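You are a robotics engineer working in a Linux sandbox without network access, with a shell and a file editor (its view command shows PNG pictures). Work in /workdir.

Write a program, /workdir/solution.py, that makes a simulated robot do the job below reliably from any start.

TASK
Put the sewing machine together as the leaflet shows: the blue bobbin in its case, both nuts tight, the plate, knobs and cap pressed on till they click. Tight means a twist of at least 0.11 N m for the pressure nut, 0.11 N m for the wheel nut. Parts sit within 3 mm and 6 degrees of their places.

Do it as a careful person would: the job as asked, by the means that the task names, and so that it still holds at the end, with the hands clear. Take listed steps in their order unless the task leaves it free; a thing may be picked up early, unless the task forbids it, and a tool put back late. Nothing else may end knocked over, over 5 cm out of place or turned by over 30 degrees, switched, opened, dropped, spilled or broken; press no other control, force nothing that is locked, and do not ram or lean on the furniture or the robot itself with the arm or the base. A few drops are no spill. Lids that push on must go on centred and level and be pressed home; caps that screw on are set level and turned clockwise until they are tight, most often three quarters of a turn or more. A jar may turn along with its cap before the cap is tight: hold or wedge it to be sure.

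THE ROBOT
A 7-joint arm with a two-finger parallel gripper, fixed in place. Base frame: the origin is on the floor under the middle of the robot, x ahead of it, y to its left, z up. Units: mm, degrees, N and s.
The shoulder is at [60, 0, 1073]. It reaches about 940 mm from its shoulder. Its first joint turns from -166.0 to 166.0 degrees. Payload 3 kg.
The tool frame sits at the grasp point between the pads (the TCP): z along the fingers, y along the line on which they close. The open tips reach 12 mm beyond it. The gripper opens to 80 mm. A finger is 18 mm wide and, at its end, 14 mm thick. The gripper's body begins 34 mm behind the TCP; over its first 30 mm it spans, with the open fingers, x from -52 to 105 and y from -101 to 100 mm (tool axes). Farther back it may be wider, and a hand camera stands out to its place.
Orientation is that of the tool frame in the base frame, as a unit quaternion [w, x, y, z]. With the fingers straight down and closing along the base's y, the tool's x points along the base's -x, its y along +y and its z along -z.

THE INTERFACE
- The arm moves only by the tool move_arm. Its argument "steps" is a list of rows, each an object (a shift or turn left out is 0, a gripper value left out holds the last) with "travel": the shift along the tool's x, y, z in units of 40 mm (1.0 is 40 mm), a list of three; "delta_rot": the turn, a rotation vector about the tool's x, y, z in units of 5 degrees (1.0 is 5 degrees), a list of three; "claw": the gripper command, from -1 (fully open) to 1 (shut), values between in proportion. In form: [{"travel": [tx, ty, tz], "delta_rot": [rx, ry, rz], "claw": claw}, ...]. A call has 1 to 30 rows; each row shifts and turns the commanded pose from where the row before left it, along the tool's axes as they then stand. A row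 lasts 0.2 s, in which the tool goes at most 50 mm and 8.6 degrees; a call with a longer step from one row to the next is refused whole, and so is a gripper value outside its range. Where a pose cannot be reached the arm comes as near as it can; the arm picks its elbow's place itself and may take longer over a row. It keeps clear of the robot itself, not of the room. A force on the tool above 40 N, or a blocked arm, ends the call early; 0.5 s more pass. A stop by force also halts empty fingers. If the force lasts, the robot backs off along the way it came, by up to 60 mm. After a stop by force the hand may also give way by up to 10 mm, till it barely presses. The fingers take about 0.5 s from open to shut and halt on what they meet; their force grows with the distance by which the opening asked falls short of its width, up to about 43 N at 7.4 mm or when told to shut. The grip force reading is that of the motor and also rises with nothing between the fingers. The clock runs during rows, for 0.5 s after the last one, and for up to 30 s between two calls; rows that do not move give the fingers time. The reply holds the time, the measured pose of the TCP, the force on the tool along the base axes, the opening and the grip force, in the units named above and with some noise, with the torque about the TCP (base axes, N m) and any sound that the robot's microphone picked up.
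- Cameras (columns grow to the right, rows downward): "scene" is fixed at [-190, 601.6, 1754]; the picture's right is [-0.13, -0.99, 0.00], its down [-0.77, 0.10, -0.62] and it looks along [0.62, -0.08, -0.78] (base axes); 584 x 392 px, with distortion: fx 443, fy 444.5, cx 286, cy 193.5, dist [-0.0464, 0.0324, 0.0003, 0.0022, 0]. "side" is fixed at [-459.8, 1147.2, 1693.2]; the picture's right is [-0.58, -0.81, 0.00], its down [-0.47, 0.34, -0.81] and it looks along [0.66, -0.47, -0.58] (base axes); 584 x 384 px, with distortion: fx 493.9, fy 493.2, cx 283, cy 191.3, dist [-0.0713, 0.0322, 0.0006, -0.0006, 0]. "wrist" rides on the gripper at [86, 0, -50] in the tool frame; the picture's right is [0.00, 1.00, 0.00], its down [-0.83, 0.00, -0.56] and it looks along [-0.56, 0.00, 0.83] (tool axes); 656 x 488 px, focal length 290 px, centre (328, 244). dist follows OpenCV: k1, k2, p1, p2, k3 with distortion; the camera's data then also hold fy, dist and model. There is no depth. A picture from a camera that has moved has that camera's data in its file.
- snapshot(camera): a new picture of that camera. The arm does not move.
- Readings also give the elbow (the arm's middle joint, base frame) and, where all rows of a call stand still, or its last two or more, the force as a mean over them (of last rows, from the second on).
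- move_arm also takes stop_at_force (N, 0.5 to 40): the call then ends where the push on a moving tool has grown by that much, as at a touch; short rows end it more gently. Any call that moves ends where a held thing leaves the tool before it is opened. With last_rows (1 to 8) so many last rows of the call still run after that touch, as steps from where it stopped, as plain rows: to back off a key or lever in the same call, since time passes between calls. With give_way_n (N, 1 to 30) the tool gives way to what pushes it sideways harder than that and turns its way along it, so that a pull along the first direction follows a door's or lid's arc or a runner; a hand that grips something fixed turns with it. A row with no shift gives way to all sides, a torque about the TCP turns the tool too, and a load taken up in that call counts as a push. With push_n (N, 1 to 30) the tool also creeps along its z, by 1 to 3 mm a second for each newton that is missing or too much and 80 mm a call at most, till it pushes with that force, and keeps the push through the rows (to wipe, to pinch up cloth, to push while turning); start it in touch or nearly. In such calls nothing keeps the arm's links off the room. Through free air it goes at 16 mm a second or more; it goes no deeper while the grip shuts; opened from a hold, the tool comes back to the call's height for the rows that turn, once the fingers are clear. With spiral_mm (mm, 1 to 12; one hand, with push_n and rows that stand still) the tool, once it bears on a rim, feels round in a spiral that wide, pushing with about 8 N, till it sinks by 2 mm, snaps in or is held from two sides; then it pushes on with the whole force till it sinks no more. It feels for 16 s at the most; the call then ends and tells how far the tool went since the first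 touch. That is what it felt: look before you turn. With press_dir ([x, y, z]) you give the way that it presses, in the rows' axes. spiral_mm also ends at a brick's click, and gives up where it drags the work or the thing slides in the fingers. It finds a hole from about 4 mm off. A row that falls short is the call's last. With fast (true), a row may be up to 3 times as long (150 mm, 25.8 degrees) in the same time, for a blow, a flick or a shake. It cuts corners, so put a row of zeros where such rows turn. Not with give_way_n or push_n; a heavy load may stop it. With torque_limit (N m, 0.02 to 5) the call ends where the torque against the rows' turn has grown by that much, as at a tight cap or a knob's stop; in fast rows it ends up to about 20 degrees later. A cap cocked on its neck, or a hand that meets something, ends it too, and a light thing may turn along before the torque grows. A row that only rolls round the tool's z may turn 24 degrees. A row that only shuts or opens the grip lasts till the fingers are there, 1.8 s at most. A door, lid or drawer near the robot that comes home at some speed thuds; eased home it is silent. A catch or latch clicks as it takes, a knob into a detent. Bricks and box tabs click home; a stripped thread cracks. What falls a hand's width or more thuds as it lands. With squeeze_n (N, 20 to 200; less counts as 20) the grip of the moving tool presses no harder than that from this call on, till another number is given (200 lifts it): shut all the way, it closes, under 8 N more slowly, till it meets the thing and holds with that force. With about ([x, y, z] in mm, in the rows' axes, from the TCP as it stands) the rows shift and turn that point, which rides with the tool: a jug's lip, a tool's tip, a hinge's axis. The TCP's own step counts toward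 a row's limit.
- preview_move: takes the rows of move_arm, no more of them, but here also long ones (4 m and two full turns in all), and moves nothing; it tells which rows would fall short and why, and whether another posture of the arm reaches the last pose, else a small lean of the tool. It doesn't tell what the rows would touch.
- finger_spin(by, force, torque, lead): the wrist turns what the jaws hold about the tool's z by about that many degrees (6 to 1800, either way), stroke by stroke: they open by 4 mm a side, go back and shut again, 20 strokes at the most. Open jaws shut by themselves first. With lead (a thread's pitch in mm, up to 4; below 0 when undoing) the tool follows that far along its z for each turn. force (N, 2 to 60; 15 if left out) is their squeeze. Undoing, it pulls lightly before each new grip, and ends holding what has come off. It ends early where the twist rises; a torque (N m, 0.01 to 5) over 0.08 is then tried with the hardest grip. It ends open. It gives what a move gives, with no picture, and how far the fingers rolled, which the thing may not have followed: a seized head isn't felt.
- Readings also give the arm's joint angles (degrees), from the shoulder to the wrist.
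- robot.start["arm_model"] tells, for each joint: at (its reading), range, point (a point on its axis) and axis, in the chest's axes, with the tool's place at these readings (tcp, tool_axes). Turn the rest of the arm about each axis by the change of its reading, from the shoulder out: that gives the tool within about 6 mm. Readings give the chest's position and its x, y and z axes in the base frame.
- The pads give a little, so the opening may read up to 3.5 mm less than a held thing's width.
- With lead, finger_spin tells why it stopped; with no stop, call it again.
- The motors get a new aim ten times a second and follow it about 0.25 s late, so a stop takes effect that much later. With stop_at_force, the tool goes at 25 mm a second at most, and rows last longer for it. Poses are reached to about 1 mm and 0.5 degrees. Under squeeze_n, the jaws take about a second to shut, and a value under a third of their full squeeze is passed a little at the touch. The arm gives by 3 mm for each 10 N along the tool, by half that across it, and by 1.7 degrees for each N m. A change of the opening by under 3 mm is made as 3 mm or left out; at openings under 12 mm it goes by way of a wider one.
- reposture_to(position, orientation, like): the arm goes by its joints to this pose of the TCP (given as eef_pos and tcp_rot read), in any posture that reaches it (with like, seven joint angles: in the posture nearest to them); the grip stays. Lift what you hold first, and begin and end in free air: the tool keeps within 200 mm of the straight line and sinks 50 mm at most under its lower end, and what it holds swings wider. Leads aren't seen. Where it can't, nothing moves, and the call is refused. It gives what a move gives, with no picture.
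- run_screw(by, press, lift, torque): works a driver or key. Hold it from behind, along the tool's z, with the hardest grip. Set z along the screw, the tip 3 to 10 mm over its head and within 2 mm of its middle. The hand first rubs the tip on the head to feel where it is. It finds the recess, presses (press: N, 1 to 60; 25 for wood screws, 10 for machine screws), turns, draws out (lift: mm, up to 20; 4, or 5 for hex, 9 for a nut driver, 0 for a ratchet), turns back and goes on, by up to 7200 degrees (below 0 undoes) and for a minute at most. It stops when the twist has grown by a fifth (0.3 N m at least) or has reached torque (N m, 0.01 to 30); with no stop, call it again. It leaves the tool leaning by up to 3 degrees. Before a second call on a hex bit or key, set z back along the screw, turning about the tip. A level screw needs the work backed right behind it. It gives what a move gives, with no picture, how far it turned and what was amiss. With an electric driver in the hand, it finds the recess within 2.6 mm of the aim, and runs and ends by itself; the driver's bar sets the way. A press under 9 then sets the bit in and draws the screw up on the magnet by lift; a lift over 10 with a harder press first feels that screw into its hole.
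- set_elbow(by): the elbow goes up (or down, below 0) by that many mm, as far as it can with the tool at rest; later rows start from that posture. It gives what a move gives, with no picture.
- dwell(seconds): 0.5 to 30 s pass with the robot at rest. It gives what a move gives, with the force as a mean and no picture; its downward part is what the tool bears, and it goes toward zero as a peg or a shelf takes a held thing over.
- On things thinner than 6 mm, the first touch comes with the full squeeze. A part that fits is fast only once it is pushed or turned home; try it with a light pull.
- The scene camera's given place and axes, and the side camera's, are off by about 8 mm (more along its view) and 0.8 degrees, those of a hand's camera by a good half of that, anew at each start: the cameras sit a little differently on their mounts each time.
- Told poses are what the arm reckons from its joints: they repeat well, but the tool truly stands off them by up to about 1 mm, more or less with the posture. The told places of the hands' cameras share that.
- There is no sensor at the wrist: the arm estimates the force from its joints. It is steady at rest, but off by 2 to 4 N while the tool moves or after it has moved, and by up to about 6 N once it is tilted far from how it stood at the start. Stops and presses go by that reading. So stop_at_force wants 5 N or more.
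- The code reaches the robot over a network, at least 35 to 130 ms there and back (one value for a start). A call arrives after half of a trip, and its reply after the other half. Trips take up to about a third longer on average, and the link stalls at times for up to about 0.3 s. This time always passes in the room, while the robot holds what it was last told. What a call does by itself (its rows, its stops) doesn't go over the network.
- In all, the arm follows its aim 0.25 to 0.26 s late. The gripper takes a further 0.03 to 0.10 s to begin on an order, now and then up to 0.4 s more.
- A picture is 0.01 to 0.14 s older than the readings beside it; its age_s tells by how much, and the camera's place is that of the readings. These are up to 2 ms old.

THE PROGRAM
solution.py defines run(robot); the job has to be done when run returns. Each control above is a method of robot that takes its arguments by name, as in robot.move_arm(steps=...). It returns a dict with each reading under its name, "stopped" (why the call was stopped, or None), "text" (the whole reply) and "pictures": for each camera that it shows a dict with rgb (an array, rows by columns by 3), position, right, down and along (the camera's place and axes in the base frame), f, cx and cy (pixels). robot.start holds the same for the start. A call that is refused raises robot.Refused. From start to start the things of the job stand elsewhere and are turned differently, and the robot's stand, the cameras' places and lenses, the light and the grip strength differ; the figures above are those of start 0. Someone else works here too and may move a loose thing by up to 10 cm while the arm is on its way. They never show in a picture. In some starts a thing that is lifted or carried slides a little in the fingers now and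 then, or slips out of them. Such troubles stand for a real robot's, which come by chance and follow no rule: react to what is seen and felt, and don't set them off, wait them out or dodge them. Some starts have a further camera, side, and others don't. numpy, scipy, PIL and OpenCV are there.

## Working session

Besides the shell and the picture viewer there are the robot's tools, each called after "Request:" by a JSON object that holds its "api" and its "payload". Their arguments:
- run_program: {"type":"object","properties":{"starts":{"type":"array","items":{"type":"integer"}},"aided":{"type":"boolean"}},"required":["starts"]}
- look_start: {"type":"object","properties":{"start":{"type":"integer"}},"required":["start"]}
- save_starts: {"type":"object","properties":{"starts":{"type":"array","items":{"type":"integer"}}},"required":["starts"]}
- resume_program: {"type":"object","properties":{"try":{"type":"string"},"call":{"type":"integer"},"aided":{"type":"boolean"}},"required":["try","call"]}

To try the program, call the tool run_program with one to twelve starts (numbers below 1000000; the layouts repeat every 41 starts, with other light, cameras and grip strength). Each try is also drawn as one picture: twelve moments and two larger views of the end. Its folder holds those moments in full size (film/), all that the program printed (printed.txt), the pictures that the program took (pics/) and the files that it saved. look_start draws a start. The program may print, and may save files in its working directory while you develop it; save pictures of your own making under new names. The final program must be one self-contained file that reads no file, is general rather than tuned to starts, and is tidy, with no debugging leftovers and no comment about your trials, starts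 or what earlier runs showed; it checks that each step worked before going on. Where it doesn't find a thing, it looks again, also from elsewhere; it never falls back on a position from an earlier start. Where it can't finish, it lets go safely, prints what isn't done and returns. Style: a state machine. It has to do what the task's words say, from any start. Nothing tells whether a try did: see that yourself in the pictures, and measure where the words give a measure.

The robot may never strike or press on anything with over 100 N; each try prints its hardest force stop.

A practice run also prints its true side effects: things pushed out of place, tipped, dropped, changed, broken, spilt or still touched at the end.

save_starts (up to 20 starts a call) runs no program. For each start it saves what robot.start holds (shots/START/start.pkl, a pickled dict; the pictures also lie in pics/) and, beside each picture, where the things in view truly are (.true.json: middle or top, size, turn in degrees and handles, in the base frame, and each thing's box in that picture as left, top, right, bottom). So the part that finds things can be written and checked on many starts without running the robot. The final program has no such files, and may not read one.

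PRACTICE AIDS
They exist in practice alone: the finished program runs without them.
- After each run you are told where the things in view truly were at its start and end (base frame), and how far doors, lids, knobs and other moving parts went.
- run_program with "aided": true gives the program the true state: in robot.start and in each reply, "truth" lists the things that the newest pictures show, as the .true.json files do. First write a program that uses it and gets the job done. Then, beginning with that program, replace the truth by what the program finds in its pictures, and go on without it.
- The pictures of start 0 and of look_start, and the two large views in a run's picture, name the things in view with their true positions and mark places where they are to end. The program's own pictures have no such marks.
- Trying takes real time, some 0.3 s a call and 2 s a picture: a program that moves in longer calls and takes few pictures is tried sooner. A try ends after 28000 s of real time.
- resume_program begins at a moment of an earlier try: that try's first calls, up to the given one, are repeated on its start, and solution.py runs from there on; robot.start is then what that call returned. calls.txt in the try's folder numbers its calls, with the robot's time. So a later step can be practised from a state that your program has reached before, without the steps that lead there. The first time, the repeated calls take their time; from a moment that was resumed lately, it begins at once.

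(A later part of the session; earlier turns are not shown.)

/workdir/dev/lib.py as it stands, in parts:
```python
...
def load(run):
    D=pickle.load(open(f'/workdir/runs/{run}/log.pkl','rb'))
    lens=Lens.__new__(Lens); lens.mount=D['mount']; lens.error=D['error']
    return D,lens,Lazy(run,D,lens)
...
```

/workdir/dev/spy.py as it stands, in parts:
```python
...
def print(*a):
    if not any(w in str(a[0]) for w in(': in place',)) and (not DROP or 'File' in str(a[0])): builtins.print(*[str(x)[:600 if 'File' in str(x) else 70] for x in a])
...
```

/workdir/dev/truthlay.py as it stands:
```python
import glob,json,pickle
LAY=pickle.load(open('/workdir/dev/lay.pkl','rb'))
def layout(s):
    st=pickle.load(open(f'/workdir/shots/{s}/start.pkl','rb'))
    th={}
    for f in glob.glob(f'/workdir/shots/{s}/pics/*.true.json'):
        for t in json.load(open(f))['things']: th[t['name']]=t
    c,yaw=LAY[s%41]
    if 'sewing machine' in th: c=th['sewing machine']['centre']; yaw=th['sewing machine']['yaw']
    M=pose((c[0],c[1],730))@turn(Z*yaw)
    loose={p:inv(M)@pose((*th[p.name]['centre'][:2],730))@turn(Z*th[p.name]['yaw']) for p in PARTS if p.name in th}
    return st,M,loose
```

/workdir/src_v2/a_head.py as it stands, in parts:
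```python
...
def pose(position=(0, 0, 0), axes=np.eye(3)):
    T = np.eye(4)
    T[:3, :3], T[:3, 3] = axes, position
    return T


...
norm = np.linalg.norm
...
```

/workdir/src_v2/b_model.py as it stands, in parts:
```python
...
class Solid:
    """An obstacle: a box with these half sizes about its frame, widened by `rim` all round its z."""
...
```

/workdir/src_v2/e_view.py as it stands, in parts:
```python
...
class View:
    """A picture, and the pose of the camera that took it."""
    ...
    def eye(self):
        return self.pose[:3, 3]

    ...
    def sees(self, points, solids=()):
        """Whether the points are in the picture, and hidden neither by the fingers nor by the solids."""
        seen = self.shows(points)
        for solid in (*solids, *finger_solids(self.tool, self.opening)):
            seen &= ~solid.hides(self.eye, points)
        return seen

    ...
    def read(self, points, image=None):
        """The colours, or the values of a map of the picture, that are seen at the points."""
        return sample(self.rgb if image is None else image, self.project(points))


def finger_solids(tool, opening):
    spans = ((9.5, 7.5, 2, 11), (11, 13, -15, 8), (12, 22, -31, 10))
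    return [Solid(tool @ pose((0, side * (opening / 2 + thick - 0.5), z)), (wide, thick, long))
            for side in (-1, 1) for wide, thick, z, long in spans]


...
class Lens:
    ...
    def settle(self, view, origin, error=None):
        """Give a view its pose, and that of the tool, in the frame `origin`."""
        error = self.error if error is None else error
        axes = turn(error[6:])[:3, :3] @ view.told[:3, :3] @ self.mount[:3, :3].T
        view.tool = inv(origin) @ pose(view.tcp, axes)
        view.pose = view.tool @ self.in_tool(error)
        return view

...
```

View /tmp/a.png

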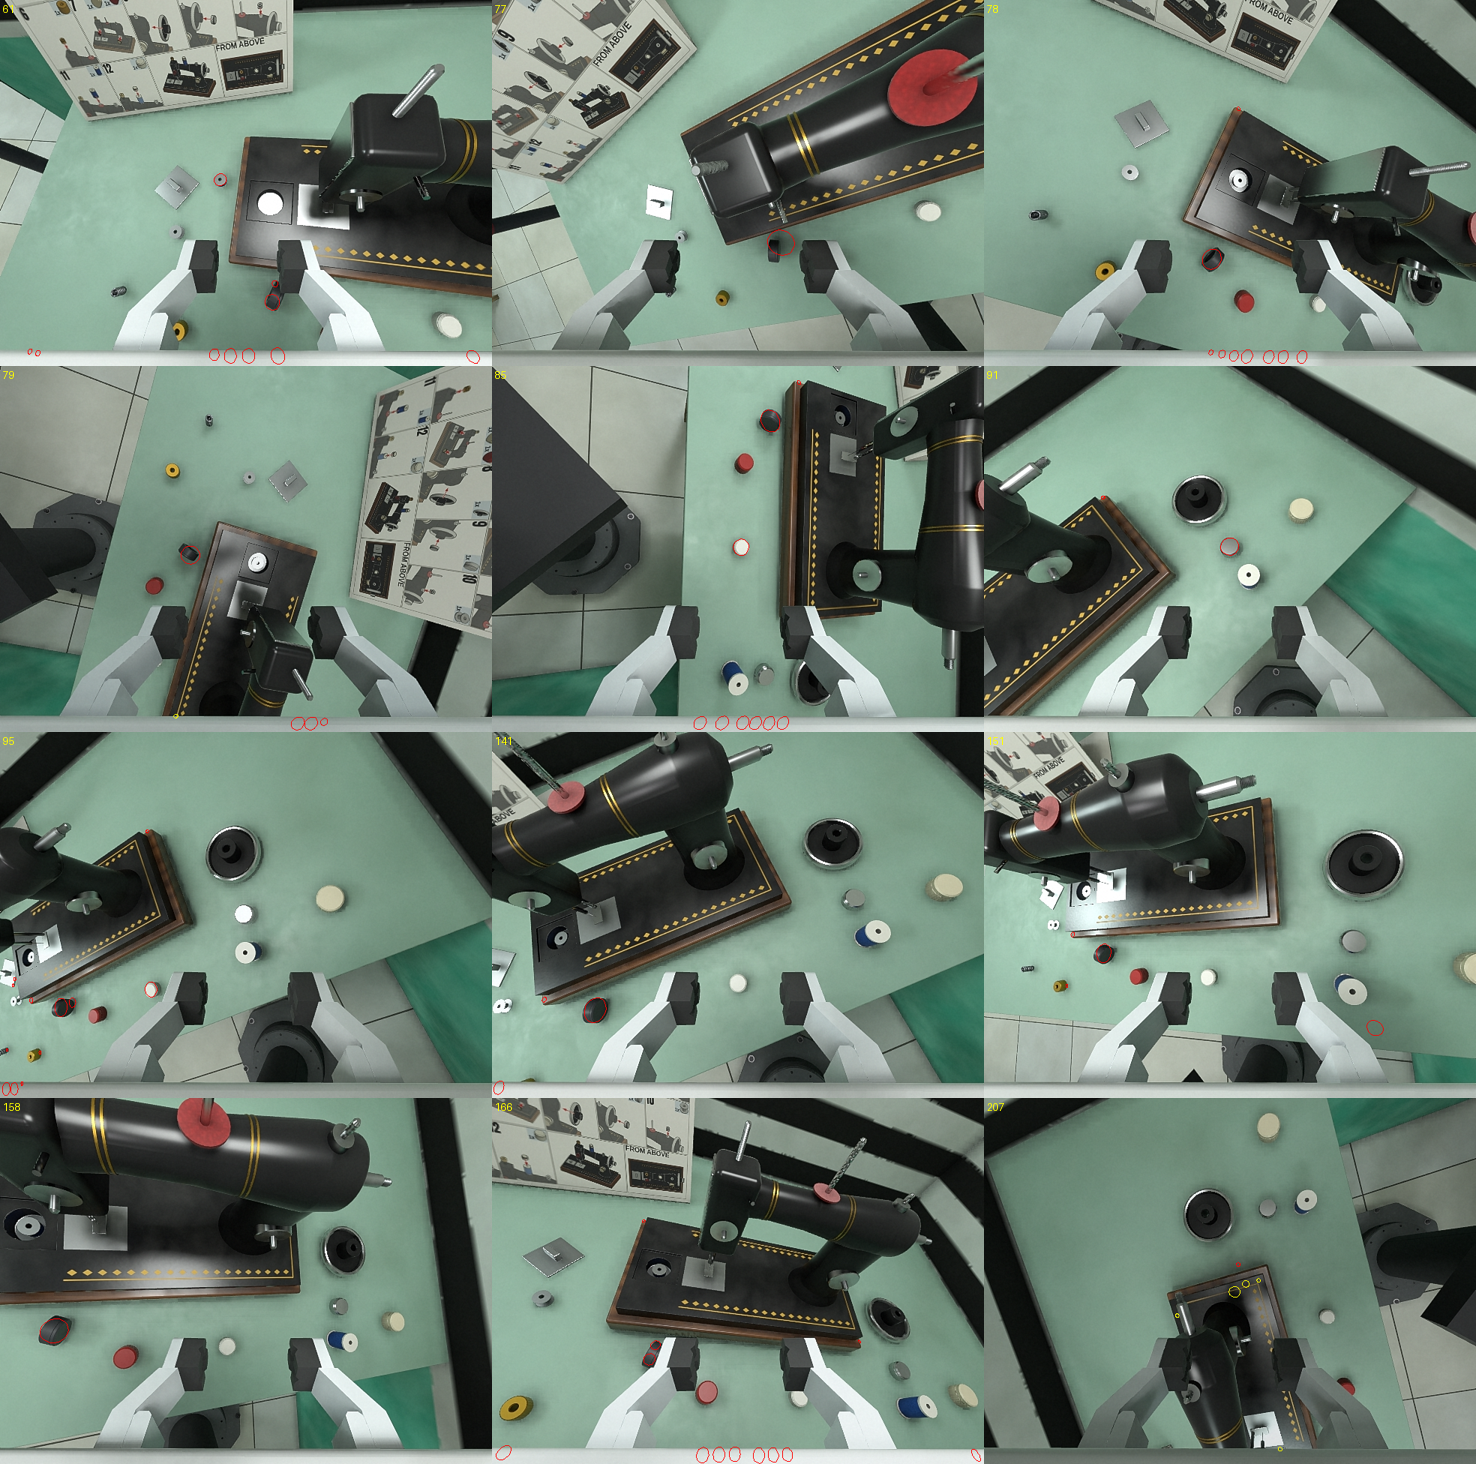

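```bash
cd /workdir; python3 - <<'E'
p='/workdir/src/e_view.py'; s=open(p).read()
s=s.replace('''def finger_solids(tool, opening):
    spans = ((9.5, 7.5, 2, 11), (11, 13, -15, 8), (12, 22, -31, 10))
    return [Solid(tool @ pose((0, side * (opening / 2 + thick - 0.5), z)), (wide, thick, long))
            for side in (-1, 1) for wide, thick, z, long in spans]
''','''def hand_solids(tool, opening):
    spans = ((9.5, 7.5, 2, 11), (11, 13, -15, 8), (12, 22, -31, 10))
    body = Solid(tool @ pose(Z * -45), (31, 105, 14))
    return [body] + [Solid(tool @ pose((0, side * (opening / 2 + thick - 0.5), z)), (wide, thick, long))
                     for side in (-1, 1) for wide, thick, z, long in spans]
''').replace('finger_solids','hand_solids').replace('hidden neither by the fingers nor','hidden neither by the hand nor')
open(p,'w').write(s)
E
cat > dev/triples.py <<'E'
exec(open('/workdir/dev/lib.py').read())
import re
out=[]
for r in sys.argv[1:]:
    D,lens,V=load(r); P=[]
    for l in D['log']:
        v=View(dict(l['pic'],rgb=np.zeros((1,1,3))),l['tcp']); P.append(lens.settle(v,D['origin']).pose)
    G=[];k=7
    while k<len(P)-2:
        A=sum(np.eye(3)-np.outer(T[:3,2],T[:3,2]) for T in P[k:k+3]); b=sum((np.eye(3)-np.outer(T[:3,2],T[:3,2]))@T[:3,3] for T in P[k:k+3]); c=np.linalg.lstsq(A,b,rcond=None)[0]
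        if all(norm(np.cross(c-T[:3,3],T[:3,2]))<3 and abs(T[2,2]+.793)<.02 for T in P[k:k+3]) and np.linalg.cond(A)<30: G.append((k,c)); k+=3
        else: k+=1
    E=[]
    for l in open(f'/workdir/runs/{r}/spy.txt'):
        m=re.match(r' +EXAMINED (.*) (\d) v r(\d+) (\S+) \[(.*)\] (\d+) true \[(.*)\] (-?\d+)',l)
        if m and m[2]=='3': E.append((m[1],float(m[3]),float(m[4]),np.array(m[5].split(),float),int(m[6]),np.array(m[7].split(),float),int(m[8])))
    j=0;n=0
    for e in E:
        for i in range(j,min(j+6,len(G))):
            if norm((G[i][1]-e[3])[:2])<40:
                k,c=G[i]; j=i+1; n+=1; out.append(dict(run=r,k=k,place=np.array([*c[:2],0 if c[2]<35 else 55]),radius=e[1],name=e[0],score=e[2],slant=e[4],true=e[5],tilt=e[6],pos=norm((e[5]-c)[:2])<28)); break
    print(r,len(G),len(E),n)
pickle.dump(out,open('/workdir/dev/tri.pkl','wb'))
seen=set()
for o in out:
    key=(o['run'],o['name'],tuple(o['true']),o['tilt'],tuple((o['place']/6).round()))
    if o['pos'] and key not in seen and (o['tilt'] or o['slant']):
        seen.add(key); print(o['run'][-2:],o['k'],o['name'],'r',o['radius'],o['score'],o['slant'],o['tilt'],(o['true']-o['place'])[:2].round())
print(sum(not o['pos'] for o in out),[(o['name'],o['score'],o['slant'],*o['place'].round().astype(int).tolist()) for o in out if not o['pos'] and o['score']>.33][:40])
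E
python3 dev/triples.py 026_start12 026_start29 025_start24 | cut -c1-2200
```

```text
026_start12 278 276 276
026_start29 234 233 233
025_start24 3 3 3
12 10 bobbin case r 13.0 0.44 90 90 [1. 1.]
12 65 wound bobbin r 11.0 0.54 0 180 [1. 1.]
12 502 stitch knob r 14.0 0.36 90 90 [-1. -7.]
12 549 stitch knob r 14.0 0.4 90 90 [-13. -10.]
12 559 stitch knob r 14.0 0.36 90 90 [ -8. -20.]
12 565 tension knob r 14.0 0.52 90 90 [2. 1.]
12 579 hand wheel r 52.0 0.38 180 180 [0. 1.]
12 600 wheel nut r 22.0 0.39 180 180 [-0. -1.]
12 606 wheel nut r 9.0 0.31 90 90 [-1. -2.]
12 641 wheel nut r 9.0 0.37 90 90 [-15.  -3.]
12 677 thread reel r 17.0 0.51 90 90 [4. 3.]
12 683 thread reel r 20.0 0.45 90 90 [3. 2.]
12 689 thread reel r 19.0 0.44 90 90 [1. 2.]
12 695 thread reel r 19.0 0.47 90 90 [-0. -0.]
29 10 bobbin case r 18.0 0.53 180 0 [0. 1.]
29 16 bobbin case r 11.0 0.45 90 90 [ 0. -1.]
29 22 bobbin case r 17.0 0.53 180 0 [-1. -1.]
29 28 bobbin case r 11.0 0.46 90 90 [ 0. -1.]
29 34 bobbin case r 17.0 0.53 180 0 [ 0. -0.]
29 40 bobbin case r 11.0 0.45 90 90 [ 1. -1.]
29 46 bobbin case r 17.0 0.53 180 0 [ 0. -2.]
29 52 bobbin case r 11.0 0.46 90 90 [ 1. -1.]
29 58 bobbin case r 17.0 0.53 180 0 [0. 0.]
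29 64 bobbin case r 11.0 0.46 90 90 [-0. -1.]
29 70 bobbin case r 17.0 0.53 180 0 [0. 0.]
29 558 presser spring r 7.0 0.22 90 0 [  7. -23.]
29 594 pressure nut r 10.0 0.42 90 90 [ 0. -1.]
29 610 pressure nut r 10.0 0.42 90 90 [-1. -0.]
29 628 stitch knob r 19.0 0.49 180 180 [ 0. -0.]
29 634 stitch knob r 20.0 0.34 90 90 [0. 0.]
29 818 hand wheel r 52.0 0.38 180 180 [0. 1.]
29 871 wheel nut r 19.0 0.32 180 180 [-0. -0.]
29 937 wheel nut r 5.0 0.19 90 180 [ 15. -18.]
24 60 thread reel r 19.0 0.51 90 90 [ 1. -2.]
24 66 thread reel r 19.0 0.44 90 90 [-1. -2.]
24 72 thread reel r 17.0 0.66 0 180 [-0. -0.]
387 [('wound bobbin', 0.41, 90, 124, -69, 55), ('wound bobbin', 0.34, 90, 196, -65, 55), ('presser spring', 0.46, 0, 197, 108, 0), ('wound bobbin', 0.42, 90, 60, -72, 55), ('presser spring', 0.58, 0, -212, -71, 0), ('presser spring', 0.57, 0, -212, -72, 0), ('wound bobbin', 0.44, 90, -28, -71, 55), ('reel cap', 0.36, 90, 184, -108, 0), ('reel cap', 0.4, 90, -42, -67, 55), ('wound bobbin', 0.39, 90, -13, 70, 55), ('presser spring', 0.42, 0, -212, 98, 0), ('wound bobbin', 0.35, 90, 210, -56, 0), ('presser spring', 0.44, 0, 198, 108, 0), ('wound bobbin', 0.39, 90, 58, 84, 55), ('wound bobbin', 0.35, 90, 56, 83, 55), ('wound bobbin', 0.39, 90, 61, 69, 55), ('presser spring', 0.34, 90, -155, 3, 55), ('presser spring', 0.4, 90, 211, 93, 0), ('presser spring', 0.38, 90, 379, -66, 0), ('tension knob', 0.45, 90, 132, -79, 55), ('tension knob', 0.38, 90, 40, 86, 55), ('tension knob', 0.46, 90, 131, -79, 55), ('tension knob', 0.37, 90, 119, -67, 55), ('wheel nut', 0.34, 90, 56, 85, 55), ('wheel nut', 0.41, 90, 210, 51, 0)]
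```

```bash
cd /workdir; ls; wc -l src/*; cat dev/mk.sh; ls dev; ls runs | tail -5
```

```text
dev
pics
runs
shots
solution.py
src
src_v1
src_v2
start0
   77 src/a_head.py
  175 src/b_model.py
  177 src/c_kin.py
  180 src/d_arm.py
  117 src/e_view.py
  135 src/f_machine.py
  104 src/g_outline.py
  147 src/h_finder.py
  214 src/i_plan.py
  502 src/j_job.py
 1828 total
cd /workdir; cat src/[a-y]_*.py "$@" > solution.py; python3 -m py_compile solution.py && python3 -m pyflakes solution.py 2>/dev/null | grep -v redefinition; rm -rf __pycache__; true
b1.py
ba0.py
ba1.py
ba2.py
base.py
coarse.pkl
coarse.py
col.py
compact.py
d1.py
d2.py
d3.py
d4.py
d5.py
d6.py
d7.py
drawlay.py
drop.py
e1.py
e2.py
e3.py
e4.py
ef.py
g1.py
geo.py
h1.py
h2.py
job0.py
kin.py
lay.pkl
lib.py
mk.sh
mont.py
p1.py
p10.py
p2.py
p3.py
p4.py
p5.py
p6.py
p7.py
p8.py
p9.py
pl.py
pr.sh
prof.py
push_old.py
r1.py
reach.py
sp.sh
spy.py
t1.py
t2.py
t3.py
t4.py
t5.py
t6.py
t7.py
t8.py
tri.pkl
triples.py
truthlay.py
v1.py
views24.pkl
024_start4
025_start24
025_start3
026_start12
026_start29
```

```bash
cd /workdir; cat src/a_head.py src/b_model.py src/c_kin.py
```

```text
"""Put the sewing machine together in the order of its leaflet.

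Lengths are in mm, angles in degrees, poses are 4 x 4 matrices. Once the machine is found,
all poses are in its frame: the origin lies on the table under the middle of its base,
x points to the hand wheel's end, y to the back and z up.
"""
import re
from collections import Counter
from contextlib import suppress
from dataclasses import dataclass
from functools import cached_property, lru_cache
from heapq import heappop, heappush
from itertools import product

import cv2
import numpy as np
from scipy.optimize import least_squares, linear_sum_assignment
from scipy.spatial.transform import Rotation

X, Y, Z = np.eye(3)


class Trouble(Exception):
    """A step did not go as it should."""


# ---------------------------------------------------------------- geometry

def unit(v):
    v = np.asarray(v, float)
    return v / np.linalg.norm(v, axis=-1, keepdims=True)


def pose(position=(0, 0, 0), axes=np.eye(3)):
    T = np.eye(4)
    T[:3, :3], T[:3, 3] = axes, position
    return T


def turn(vector):
    """The pose that is turned about the origin by this rotation vector."""
    return pose(axes=Rotation.from_rotvec(np.array(vector, float), degrees=True).as_matrix())


def turn_of(T):
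    return Rotation.from_matrix(T[..., :3, :3]).as_rotvec(degrees=True)


def square(axes):
    u, _, vt = np.linalg.svd(axes)
    return u @ vt


def aimed(position, z, x):
    """The pose at a position with its z along z and its x as near to x as can be."""
    z = unit(z)
    x = unit(np.asarray(x, float) - z * np.dot(x, z))
    return pose(position, np.column_stack([x, np.cross(z, x), z]))


def carry(T, points):
    return np.asarray(points, float) @ T[:3, :3].T + T[:3, 3]


def between(A, B, share):
    step = turn(turn_of(inv(A) @ B) * share)
    return pose(A[:3, 3] + (B[:3, 3] - A[:3, 3]) * share, (A @ step)[:3, :3])


def lattice(*spans):
    return np.stack(np.meshgrid(*spans, indexing="ij"), -1).reshape(-1, len(spans)).astype(float)


inv = np.linalg.inv
norm = np.linalg.norm
CIRCLE = np.array([carry(turn(Z * angle), X) for angle in range(0, 360, 15)])


# ---------------------------------------------------------------- the machine and its parts

@dataclass(frozen=True, eq=False)
class Part:
    """A part's frame lies in the middle of the side that goes on first; its z points away."""
    name: str
    radius: float
    height: float
    width: float        # where the fingers take it
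    tips: float         # height of the finger tips over its foot
    leans: tuple        # of the hand against its axis, the best first
    seat: np.ndarray    # where it belongs
    entry: float        # how far over its seat it first meets the machine
    rest: float         # how far over its seat a light push leaves it
    fixing: str

    @property
    def middle(self):
        return Z * self.height / 2


def upright(x, y, z):
    return pose((x, y, z))


WELL = (-154.0, -12.0)
STEEP = (0, 15, 30, 40)
PARTS = (
    Part("bobbin case", 17.5, 16, 35, 10, (-10,), upright(*WELL, 34.8), 17, 11, "drop"),
    Part("wound bobbin", 10.5, 11.5, 21, 6, (-10,), upright(*WELL, 39), 12, 8.5, "drop"),
    Part("cover plate", 41, 16, 26, 5, (-10,), upright(*WELL, 52), 3, 1, "click"),
    Part("presser spring", 6.5, 20, 13, 6, STEEP, upright(-79, 6, 232), 34, 0, "slide"),
    Part("pressure nut", 11.5, 14, 23, 2, (0,), upright(-79, 6, 252), 14, 6, "screw"),
    Part("stitch knob", 19, 22, 38, 5, STEEP, aimed((114, -35.8, 125), -Y, Z), 14, 2, "click"),
    Part("tension knob", 14, 20, 28, 5, STEEP, aimed((-77, -27.5, 165), -Y, Z), 14, 2, "click"),
    Part("hand wheel", 52, 36, 34.5, 17, STEEP + (45,), aimed((161.3, 0, 200), X, Z), 47, 0, "slide"),
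    Part("wheel nut", 16, 17, 32, 2, STEEP + (45,), aimed((197.5, 0, 200), X, Z), 11, 7.5, "screw"),
    Part("empty bobbin", 10.5, 11.5, 21, 2, STEEP, upright(117, 0, 240), 13, 0, "slide"),
    Part("thread reel", 15.5, 44, 31, 24, STEEP, upright(24, 0, 227.7), 56.3, 0, "slide"),
    Part("reel cap", 13, 15, 26, 2, STEEP, upright(24, 0, 271.7), 12.3, 2, "click"),
)
CASE, BLUE_BOBBIN, PLATE, SPRING, PRESSURE_NUT, _, _, WHEEL, WHEEL_NUT, EMPTY_BOBBIN, REEL, CAP = PARTS
REVERSIBLE = (BLUE_BOBBIN, SPRING, EMPTY_BOBBIN, REEL)
HANDLE_THICKNESS = 9.0
PITCHES = {PRESSURE_NUT: 1.0, WHEEL_NUT: 1.25}


class Solid:
    """An obstacle: a box with these half sizes about its frame, widened by `rim` all round its z."""

    def __init__(self, frame, half, rim=0.0):
        self.middle = frame[:3, 3].astype(np.float32)
        self.axes = frame[:3, :3].astype(np.float32)
        self.half = np.array(half, np.float32)
        self.rim = np.float32(rim)
        self.reach = np.abs(self.axes) @ (self.half + (rim, rim, 0))
        self.top = self.middle[2] + self.reach[2]

    def distance(self, points):
        out = np.maximum(np.abs((points - self.middle) @ self.axes) - self.half, 0)
        return np.hypot(np.maximum(np.hypot(out[..., 0], out[..., 1]) - self.rim, 0), out[..., 2])

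    def hides(self, eye, points):
        """Whether its box stands between the eye and each of the points."""
        start, rays = (eye - self.middle) @ self.axes, (points - eye) @ self.axes + 1e-9
        half = self.half + (self.rim, self.rim, 0)
        one, other = (-half - start) / rays, (half - start) / rays
        enter, leave = np.minimum(one, other).max(-1), np.maximum(one, other).min(-1)
        return (enter < leave) & (enter < 1) & (leave > 0)


def block(x0, x1, y0, y1, z0, z1):
    low, high = np.array([x0, y0, z0]), np.array([x1, y1, z1])
    return Solid(pose((low + high) / 2), (high - low) / 2)


def rod(start, end, radius):
    along = np.subtract(end, start)
    return Solid(aimed(np.add(start, end) / 2, along, (0.6, 0.7, 0.4)), (0, 0, norm(along) / 2), radius)


def solids_of(part, T, margin=0):
    """The obstacles that a part is at this pose."""
    if part is PLATE:
        shapes = [((30, 28, 1.5), 0), ((4.5, 13, 8), 0)]
    elif part is WHEEL:
        shapes = [((0, 0, 8), 52), ((0, 0, 18), 17)]
    else:
        shapes = [((0, 0, part.height / 2), part.radius)]
    return [Solid(T @ pose(Z * half[2]), half + Z * margin, rim + margin) for half, rim in shapes]


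TABLE_FRONT = -265.0
BED_HEIGHT = 55.0
TABLE = block(-600, 600, TABLE_FRONT - 10, 440, -60, 0)
MACHINE = [
    block(-205, 205, -100, 100, 0, 27),         # base
    block(-192, 192, -88, 88, 0, 55),           # bed
    block(-105, -54, -27, 27, 120, 232),        # head
    block(-100, -62, -26, 16, 55, 120),         # needle and presser foot
    block(-63, -51, -42, -26, 205, 225),        # take-up lever
    rod((-54, 0, 200), (50, 0, 200), 30),       # arm
    rod((50, 0, 200), (162, 0, 200), 37),
    rod((117, 0, 55), (117, 0, 200), 38),       # column
    rod((117, 0, 55), (117, 0, 80), 50),
    rod((162, 0, 200), (208, 0, 200), 6),       # shaft
    rod((-77, -27, 165), (-77, -42, 165), 4),   # knob spindles
    rod((114, -35, 125), (114, -50, 125), 4),
    rod((-79, 6, 230), (-79, 6, 266), 3),       # presser post, reel pin, winder
    rod((24, 0, 228), (24, 0, 284), 3),
    rod((117, 0, 235), (117, 0, 253), 3),
]
LEAFLET = pose((-315, 264, 0)) @ turn(Z * 10)
LEAFLET_BOARD = Solid(LEAFLET @ pose((0, -120, 0)) @ turn(X * -30) @ pose((0, 70, 155)), (257, 70, 175))
ROOM = [
    LEAFLET_BOARD,
    block(595, 900, -900, 900, -700, 2000),     # walls
    block(-900, 900, 435, 900, -700, 2000),
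]


def supports(points, level, margin):
    """Whether the table, or at its level the machine's bed, lies under the points and `margin` round them."""
    half = (192, 88) if level > BED_HEIGHT / 2 else (570, -TABLE_FRONT)
    return (np.abs(points[..., :2]) < np.subtract(half, margin)).all(-1)


def leaning(lean):
    """The tool pointing down at the origin; leaning above 0 lifts the camera."""
    return turn(Y * -lean) @ aimed((0, 0, 0), -Z, X)


def grip_pose(part, lean):
    """The tool in the frame of a part that it takes."""
    return pose(Z * (part.tips + np.abs(leaning(lean)[2, [0, 2]]) @ (9, 8))) @ leaning(lean) @ pose(Z * -4)


def pinch(part, width, opening, lean, tilt, aside, ahead, depth):
    """The tool in the frame of a standing part, before and after the fingers shut on `depth` mm of it; or None.

    Tilting lifts one finger. Shutting takes the tilt out, and draws in a part that stands aside.
    """
    rise, roll = np.sin(np.radians([lean, abs(tilt)]))
    ground = max(part.tips, 1.5) if part in (PLATE, WHEEL) else 1.5
    highest = part.height - width / 2 * roll - ahead * rise
    tips = max(highest - depth, ground + 9 * rise + (opening / 2 + 14) * roll)
    if highest - tips < 3.99:
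        return None
    hand = leaning(lean) @ pose(Z * -12)
    return pose((-ahead, aside, tips)) @ turn(X * tilt) @ hand, pose((-ahead, 0, tips)) @ hand


def resting(part, slant):
    """The pose of a part that rests over the origin, turned about its y: by 90 on its side, by 180 upside down."""
    depth = np.abs(turn(Y * slant)[2, [0, 2]]) @ (part.radius, part.height / 2)
    return pose(Z * depth) @ turn(Y * slant) @ pose(-part.middle)


def slant_of(T):
    return 90 * round(np.degrees(np.arccos(np.clip(T[2, 2], -1, 1))) / 90)


def turning_grip(part, lean, slants):
    """The tool in the frame of a part, with the pads on much of its flank and the tips off the table at both slants."""
    axes = leaning(lean)[:3, :3]
    places = lattice(np.arange(-18, 18.1, 0.5), (0,), np.arange(-10, part.height + 20, 0.5))
    tips = places[:, None] + lattice((-9, 9), (0,), (12,)) @ axes.T
    free = np.all([carry(resting(part, slant), tips)[..., 2] > 1.5 for slant in slants], (0, 2))
    if part is WHEEL:
        free &= (tips[..., 2] > part.tips).all(1)
    flank = (np.linspace(0, 1, 24)[:, None] * Z * part.height - places[:, None]) @ axes
    cover = np.clip(np.minimum(9 - np.abs(flank[..., 0]), 10 - np.abs(flank[..., 2] - 2)), 0, 3).mean(1)
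    cover -= norm(places + 3 * axes[:, 2] - part.middle, axis=1) / 100
    return pose(places[np.where(free, cover, -np.inf).argmax()], axes)

# ---------------------------------------------------------------- kinematics and clearance

def shell(x0, x1, y0, y1, z0, z1, radius):
    """Balls (x, y, z, radius) that line the inside of a box."""
    spans = [np.linspace(a + radius, b - radius, int(np.ceil((b - a - 2 * radius) / (2.2 * radius))) + 1)
             for a, b in ((x0, x1), (y0, y1), (z0, z1))]
    points = lattice(*spans)
    outer = ((points == points.min(0)) | (points == points.max(0))).any(1)
    return np.column_stack([points[outer], np.full(outer.sum(), radius)])


HAND = np.vstack([
    shell(-19, 19, -101, 101, -51, -37, 7),
    shell(-29, 29, -102, 102, -60, -43, 8),
    shell(-35, 35, -104, 104, -126, -51, 14),
    shell(-53, -26, -17, 17, -100, -44, 6),      # block opposite the camera
    shell(78, 108, -19, 19, -88, -51, 7),        # camera
    shell(28, 88, -16, 16, -112, -72, 14),       # its bracket
])
FINGER = np.vstack([shell(-9, 9, 0, 14, -8, 12, 3), shell(-10, 10, 0, 20, -22, -6, 4), shell(-10, 10, 0, 26, -36, -20, 5)])
# Link, middle (from the shoulder, with all joints at zero) and radius.
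ARM = np.array([
    (3, 0, 0, 100, 60), (3, 0, 0, 170, 60), (3, 0, 0, 240, 60),
    (3, 82.5, -55, 316, 60), (3, 82.5, 0, 316, 60), (3, 82.5, 55, 316, 60),
    (5, 0, 0, 390, 60), (5, 0, 0, 440, 60), (5, 0, 0, 490, 60), (5, 0, 25, 540, 52),
    (5, 0, 60, 580, 45), (5, 0, 80, 620, 40), (5, 0, 85, 660, 42), (5, 0, 70, 700, 58),
    (6, 0, 0, 700, 56), (6, -45, 0, 700, 52), (6, -88, 0, 680, 52), (6, -88, 0, 730, 50),
    (7, -88, 0, 772, 50), (7, -88, 0, 790, 47),
])


def fingers(opening):
    one = FINGER + (0, opening / 2, 0, 0)
    return np.vstack([one, one * (1, -1, 1, 1)])


def balls_of(part, T):
    """Balls that fill a part at T."""
    size = min(part.radius, part.height / 2)
    points = np.vstack([CIRCLE[::2] * (part.radius - size) + Z * z for z in (size, part.height - size)])
    return np.column_stack([carry(T, points), np.full(len(points), size + 2)])


def gap(points, radii, obstacles):
    """The least distance from each set of balls (sets x balls x 3) to the obstacles, up to 60 mm."""
    points = points.astype(np.float32)
    low, high = points.min(1) - radii.max() - 60, points.max(1) + radii.max() + 60
    least = np.full(len(points), 60.0)
    for solid in obstacles:
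        near = ((low < solid.middle + solid.reach) & (high > solid.middle - solid.reach)).all(1)
        if near.any():
            least[near] = np.minimum(least[near], (solid.distance(points[near]) - radii).min(1))
    return least


def tool_gap(tools, balls, obstacles):
    """The same for balls that ride with the tool, at each of its poses."""
    points = balls[:, :3] @ tools[:, :3, :3].transpose(0, 2, 1) + tools[:, None, :3, 3]
    return gap(points, balls[:, 3], obstacles)


class Kinematics:
    """The arm model, for many postures at once, in the frame that `origin` gives in the base."""

    def __init__(self, start, origin):
        model = start["arm_model"]
        chest = inv(origin) @ pose(start["chest position"], square(np.array(start["chest axes"]).T))
        self.low, self.high = np.array(model["range"]).T
        self.points = carry(chest, model["point"])
        self.axes = unit(model["axis"]) @ chest[:3, :3].T
        at_zero = self.links(-np.array([model["at"]]))[0]
        self.tool = at_zero[7] @ chest @ pose(model["tcp"], square(np.array(model["tool_axes"]).T))
        self.points = np.array([carry(T, p) for T, p in zip(at_zero, self.points)])
        self.axes = np.array([T[:3, :3] @ a for T, a in zip(at_zero, self.axes)])
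        self.shoulder = self.points[0]
        self.ahead = chest[:3, :3]
        self.balls = ARM[:, 1:4] @ self.ahead.T + self.shoulder
        self.mast = rod(*carry(inv(origin), [(-160, 168, 700), (-160, 168, 1650)]), 30)
        self.trunk = rod(self.shoulder - Z * 1000, self.shoulder + Z * 60, 170)

    def links(self, q):
        """How far each link is displaced by these joint angles."""
        K = np.cross(np.eye(3), self.axes[:, None])
        angle = np.radians(q)[..., None, None]
        steps = np.zeros((len(q), 7, 4, 4))
        steps[..., :3, :3] = np.eye(3) + np.sin(angle) * K + (1 - np.cos(angle)) * (K @ K)
        steps[..., :3, 3] = self.points - (steps[..., :3, :3] @ self.points[..., None])[..., 0]
        steps[..., 3, 3] = 1
        links = [np.tile(np.eye(4), (len(q), 1, 1))]
        for j in range(7):
            links.append(links[-1] @ steps[:, j])
        return np.stack(links, 1)

    def forward(self, q):
        return self.links(np.atleast_2d(q))[:, 7] @ self.tool

    def jacobian(self, q):
        links = self.links(q)
        tools = links[:, 7] @ self.tool
        axes = (links[:, :7, :3, :3] @ self.axes[..., None])[..., 0]
        points = (links[:, :7, :3, :3] @ self.points[..., None])[..., 0] + links[:, :7, :3, 3]
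        columns = np.concatenate([np.cross(axes, tools[:, None, :3, 3] - points), 200 * axes], -1)
        return tools, columns.transpose(0, 2, 1)

    def within_reach(self, tools):
        """Whether the stretched arm can bring its wrist to where these tool poses need it."""
        toward = self.shoulder - tools[..., :3, 3] + 207 * tools[..., :3, 2]
        along = (toward * tools[..., :3, 2]).sum(-1)
        return np.hypot(along, np.sqrt((toward ** 2).sum(-1) - along ** 2) - 88) < 722

    def strain(self, q):
        """How awkward a posture is: near the joints' ends, stretched, or with the elbow aside."""
        near = np.maximum(25 - np.minimum(q - self.low, self.high - q), 0) / 12
        stretched = np.maximum(55 - q[..., 3], 0) / 15
        return (near ** 2).sum(-1) + stretched ** 2 + (q[..., 2] / 70) ** 2 + (q[..., 4] / 160) ** 2

    def solve(self, goals, q, rounds=20, relax=0):
        """Joint angles for the goals, from the seeds q; the first `relax` rounds also ease the posture."""
        q = np.array(q, float)
        low, high = self.low + 4, self.high - 4
        low[3] = 28
        for n in range(rounds + 1):
            tools, J = self.jacobian(q)
            twist = np.radians(turn_of(goals[:, :3, :3] @ tools[:, :3, :3].transpose(0, 2, 1)))
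            miss = np.column_stack([goals[:, :3, 3] - tools[:, :3, 3], 200 * twist])
            size = norm(miss, axis=1)
            if n == rounds or (n >= relax and size.max() < 0.05):
                return q, size < 0.5
            miss *= np.minimum(1, 120 / (size + 1e-9))[:, None]
            ease = np.zeros_like(q)
            if n < relax:
                slope = self.strain(q[:, None] + np.eye(7)) - self.strain(q[:, None] - np.eye(7))
                ease = np.radians(np.clip(-120 * slope, -6, 6))
            free = np.ones_like(q)
            for _ in range(2):
                Jf = J * free[:, None]
                rest = miss[..., None] - Jf @ ease[..., None]
                Jt = Jf.transpose(0, 2, 1)
                step = np.degrees((Jt @ np.linalg.solve(Jf @ Jt + 60 * np.eye(6), rest))[..., 0] + ease * free)
                free = free * ~(((q <= low) & (step < 0)) | ((q >= high) & (step > 0)))
            q = np.clip(q + step * free, low, high)

    def postures(self, goals):
        """Easy postures for the goals: which goal each one reaches, and its joint angles."""
        local = (goals[:, :3, 3] - 200 * goals[:, :3, 2] - self.shoulder) @ self.ahead
        bearing = np.degrees(np.arctan2(local[:, 1], local[:, 0]))
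        seeds = np.array([(-0.7 * j3, 15, j3, 100, j5, 100, j7) for j3, j5 in ((0, 0), (35, -70), (-35, 70))
                          for j7 in (-150, -45, 60)], float)
        index = np.repeat(np.arange(len(goals)), len(seeds))
        q = np.tile(seeds, (len(goals), 1))
        q[:, 0] += bearing[index]
        q, reached = self.solve(goals[index], q, rounds=36, relax=24)
        index, q = index[reached], q[reached]
        _, distinct = np.unique(np.column_stack([index, np.round(q / 25)]), axis=0, return_index=True)
        return index[distinct], q[distinct]

    def arm_gap(self, q, obstacles):
        links = self.links(q)[:, ARM[:, 0].astype(int)]
        points = (links[..., :3, :3] @ self.balls[..., None])[..., 0] + links[..., :3, 3]
        tools = self.forward(q)
        return np.minimum(gap(points, ARM[:, 4], obstacles + [self.mast]), tool_gap(tools, HAND, [self.mast, self.trunk]))

    def follow(self, tracks, obstacles):
        """For tracks of tool poses (tracks x poses): which can be gone through, from what posture, at what cost."""
        index, first = self.postures(tracks[:, -1])
        if not len(index):
            return index, first, np.zeros(0)
        q, cost, good = first, np.zeros(len(index)), np.ones(len(index), bool)
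        for k in reversed(range(tracks.shape[1])):
            before = q
            q, reached = self.solve(tracks[index, k], q)
            room = self.arm_gap(q, obstacles)
            good &= reached & (room > 12) & (np.abs(q - before).max(1) < 45)
            cost = np.maximum(cost, self.strain(q) + (np.maximum(45 - room, 0) / 15) ** 2)
        return index[good], q[good], cost[good]
```

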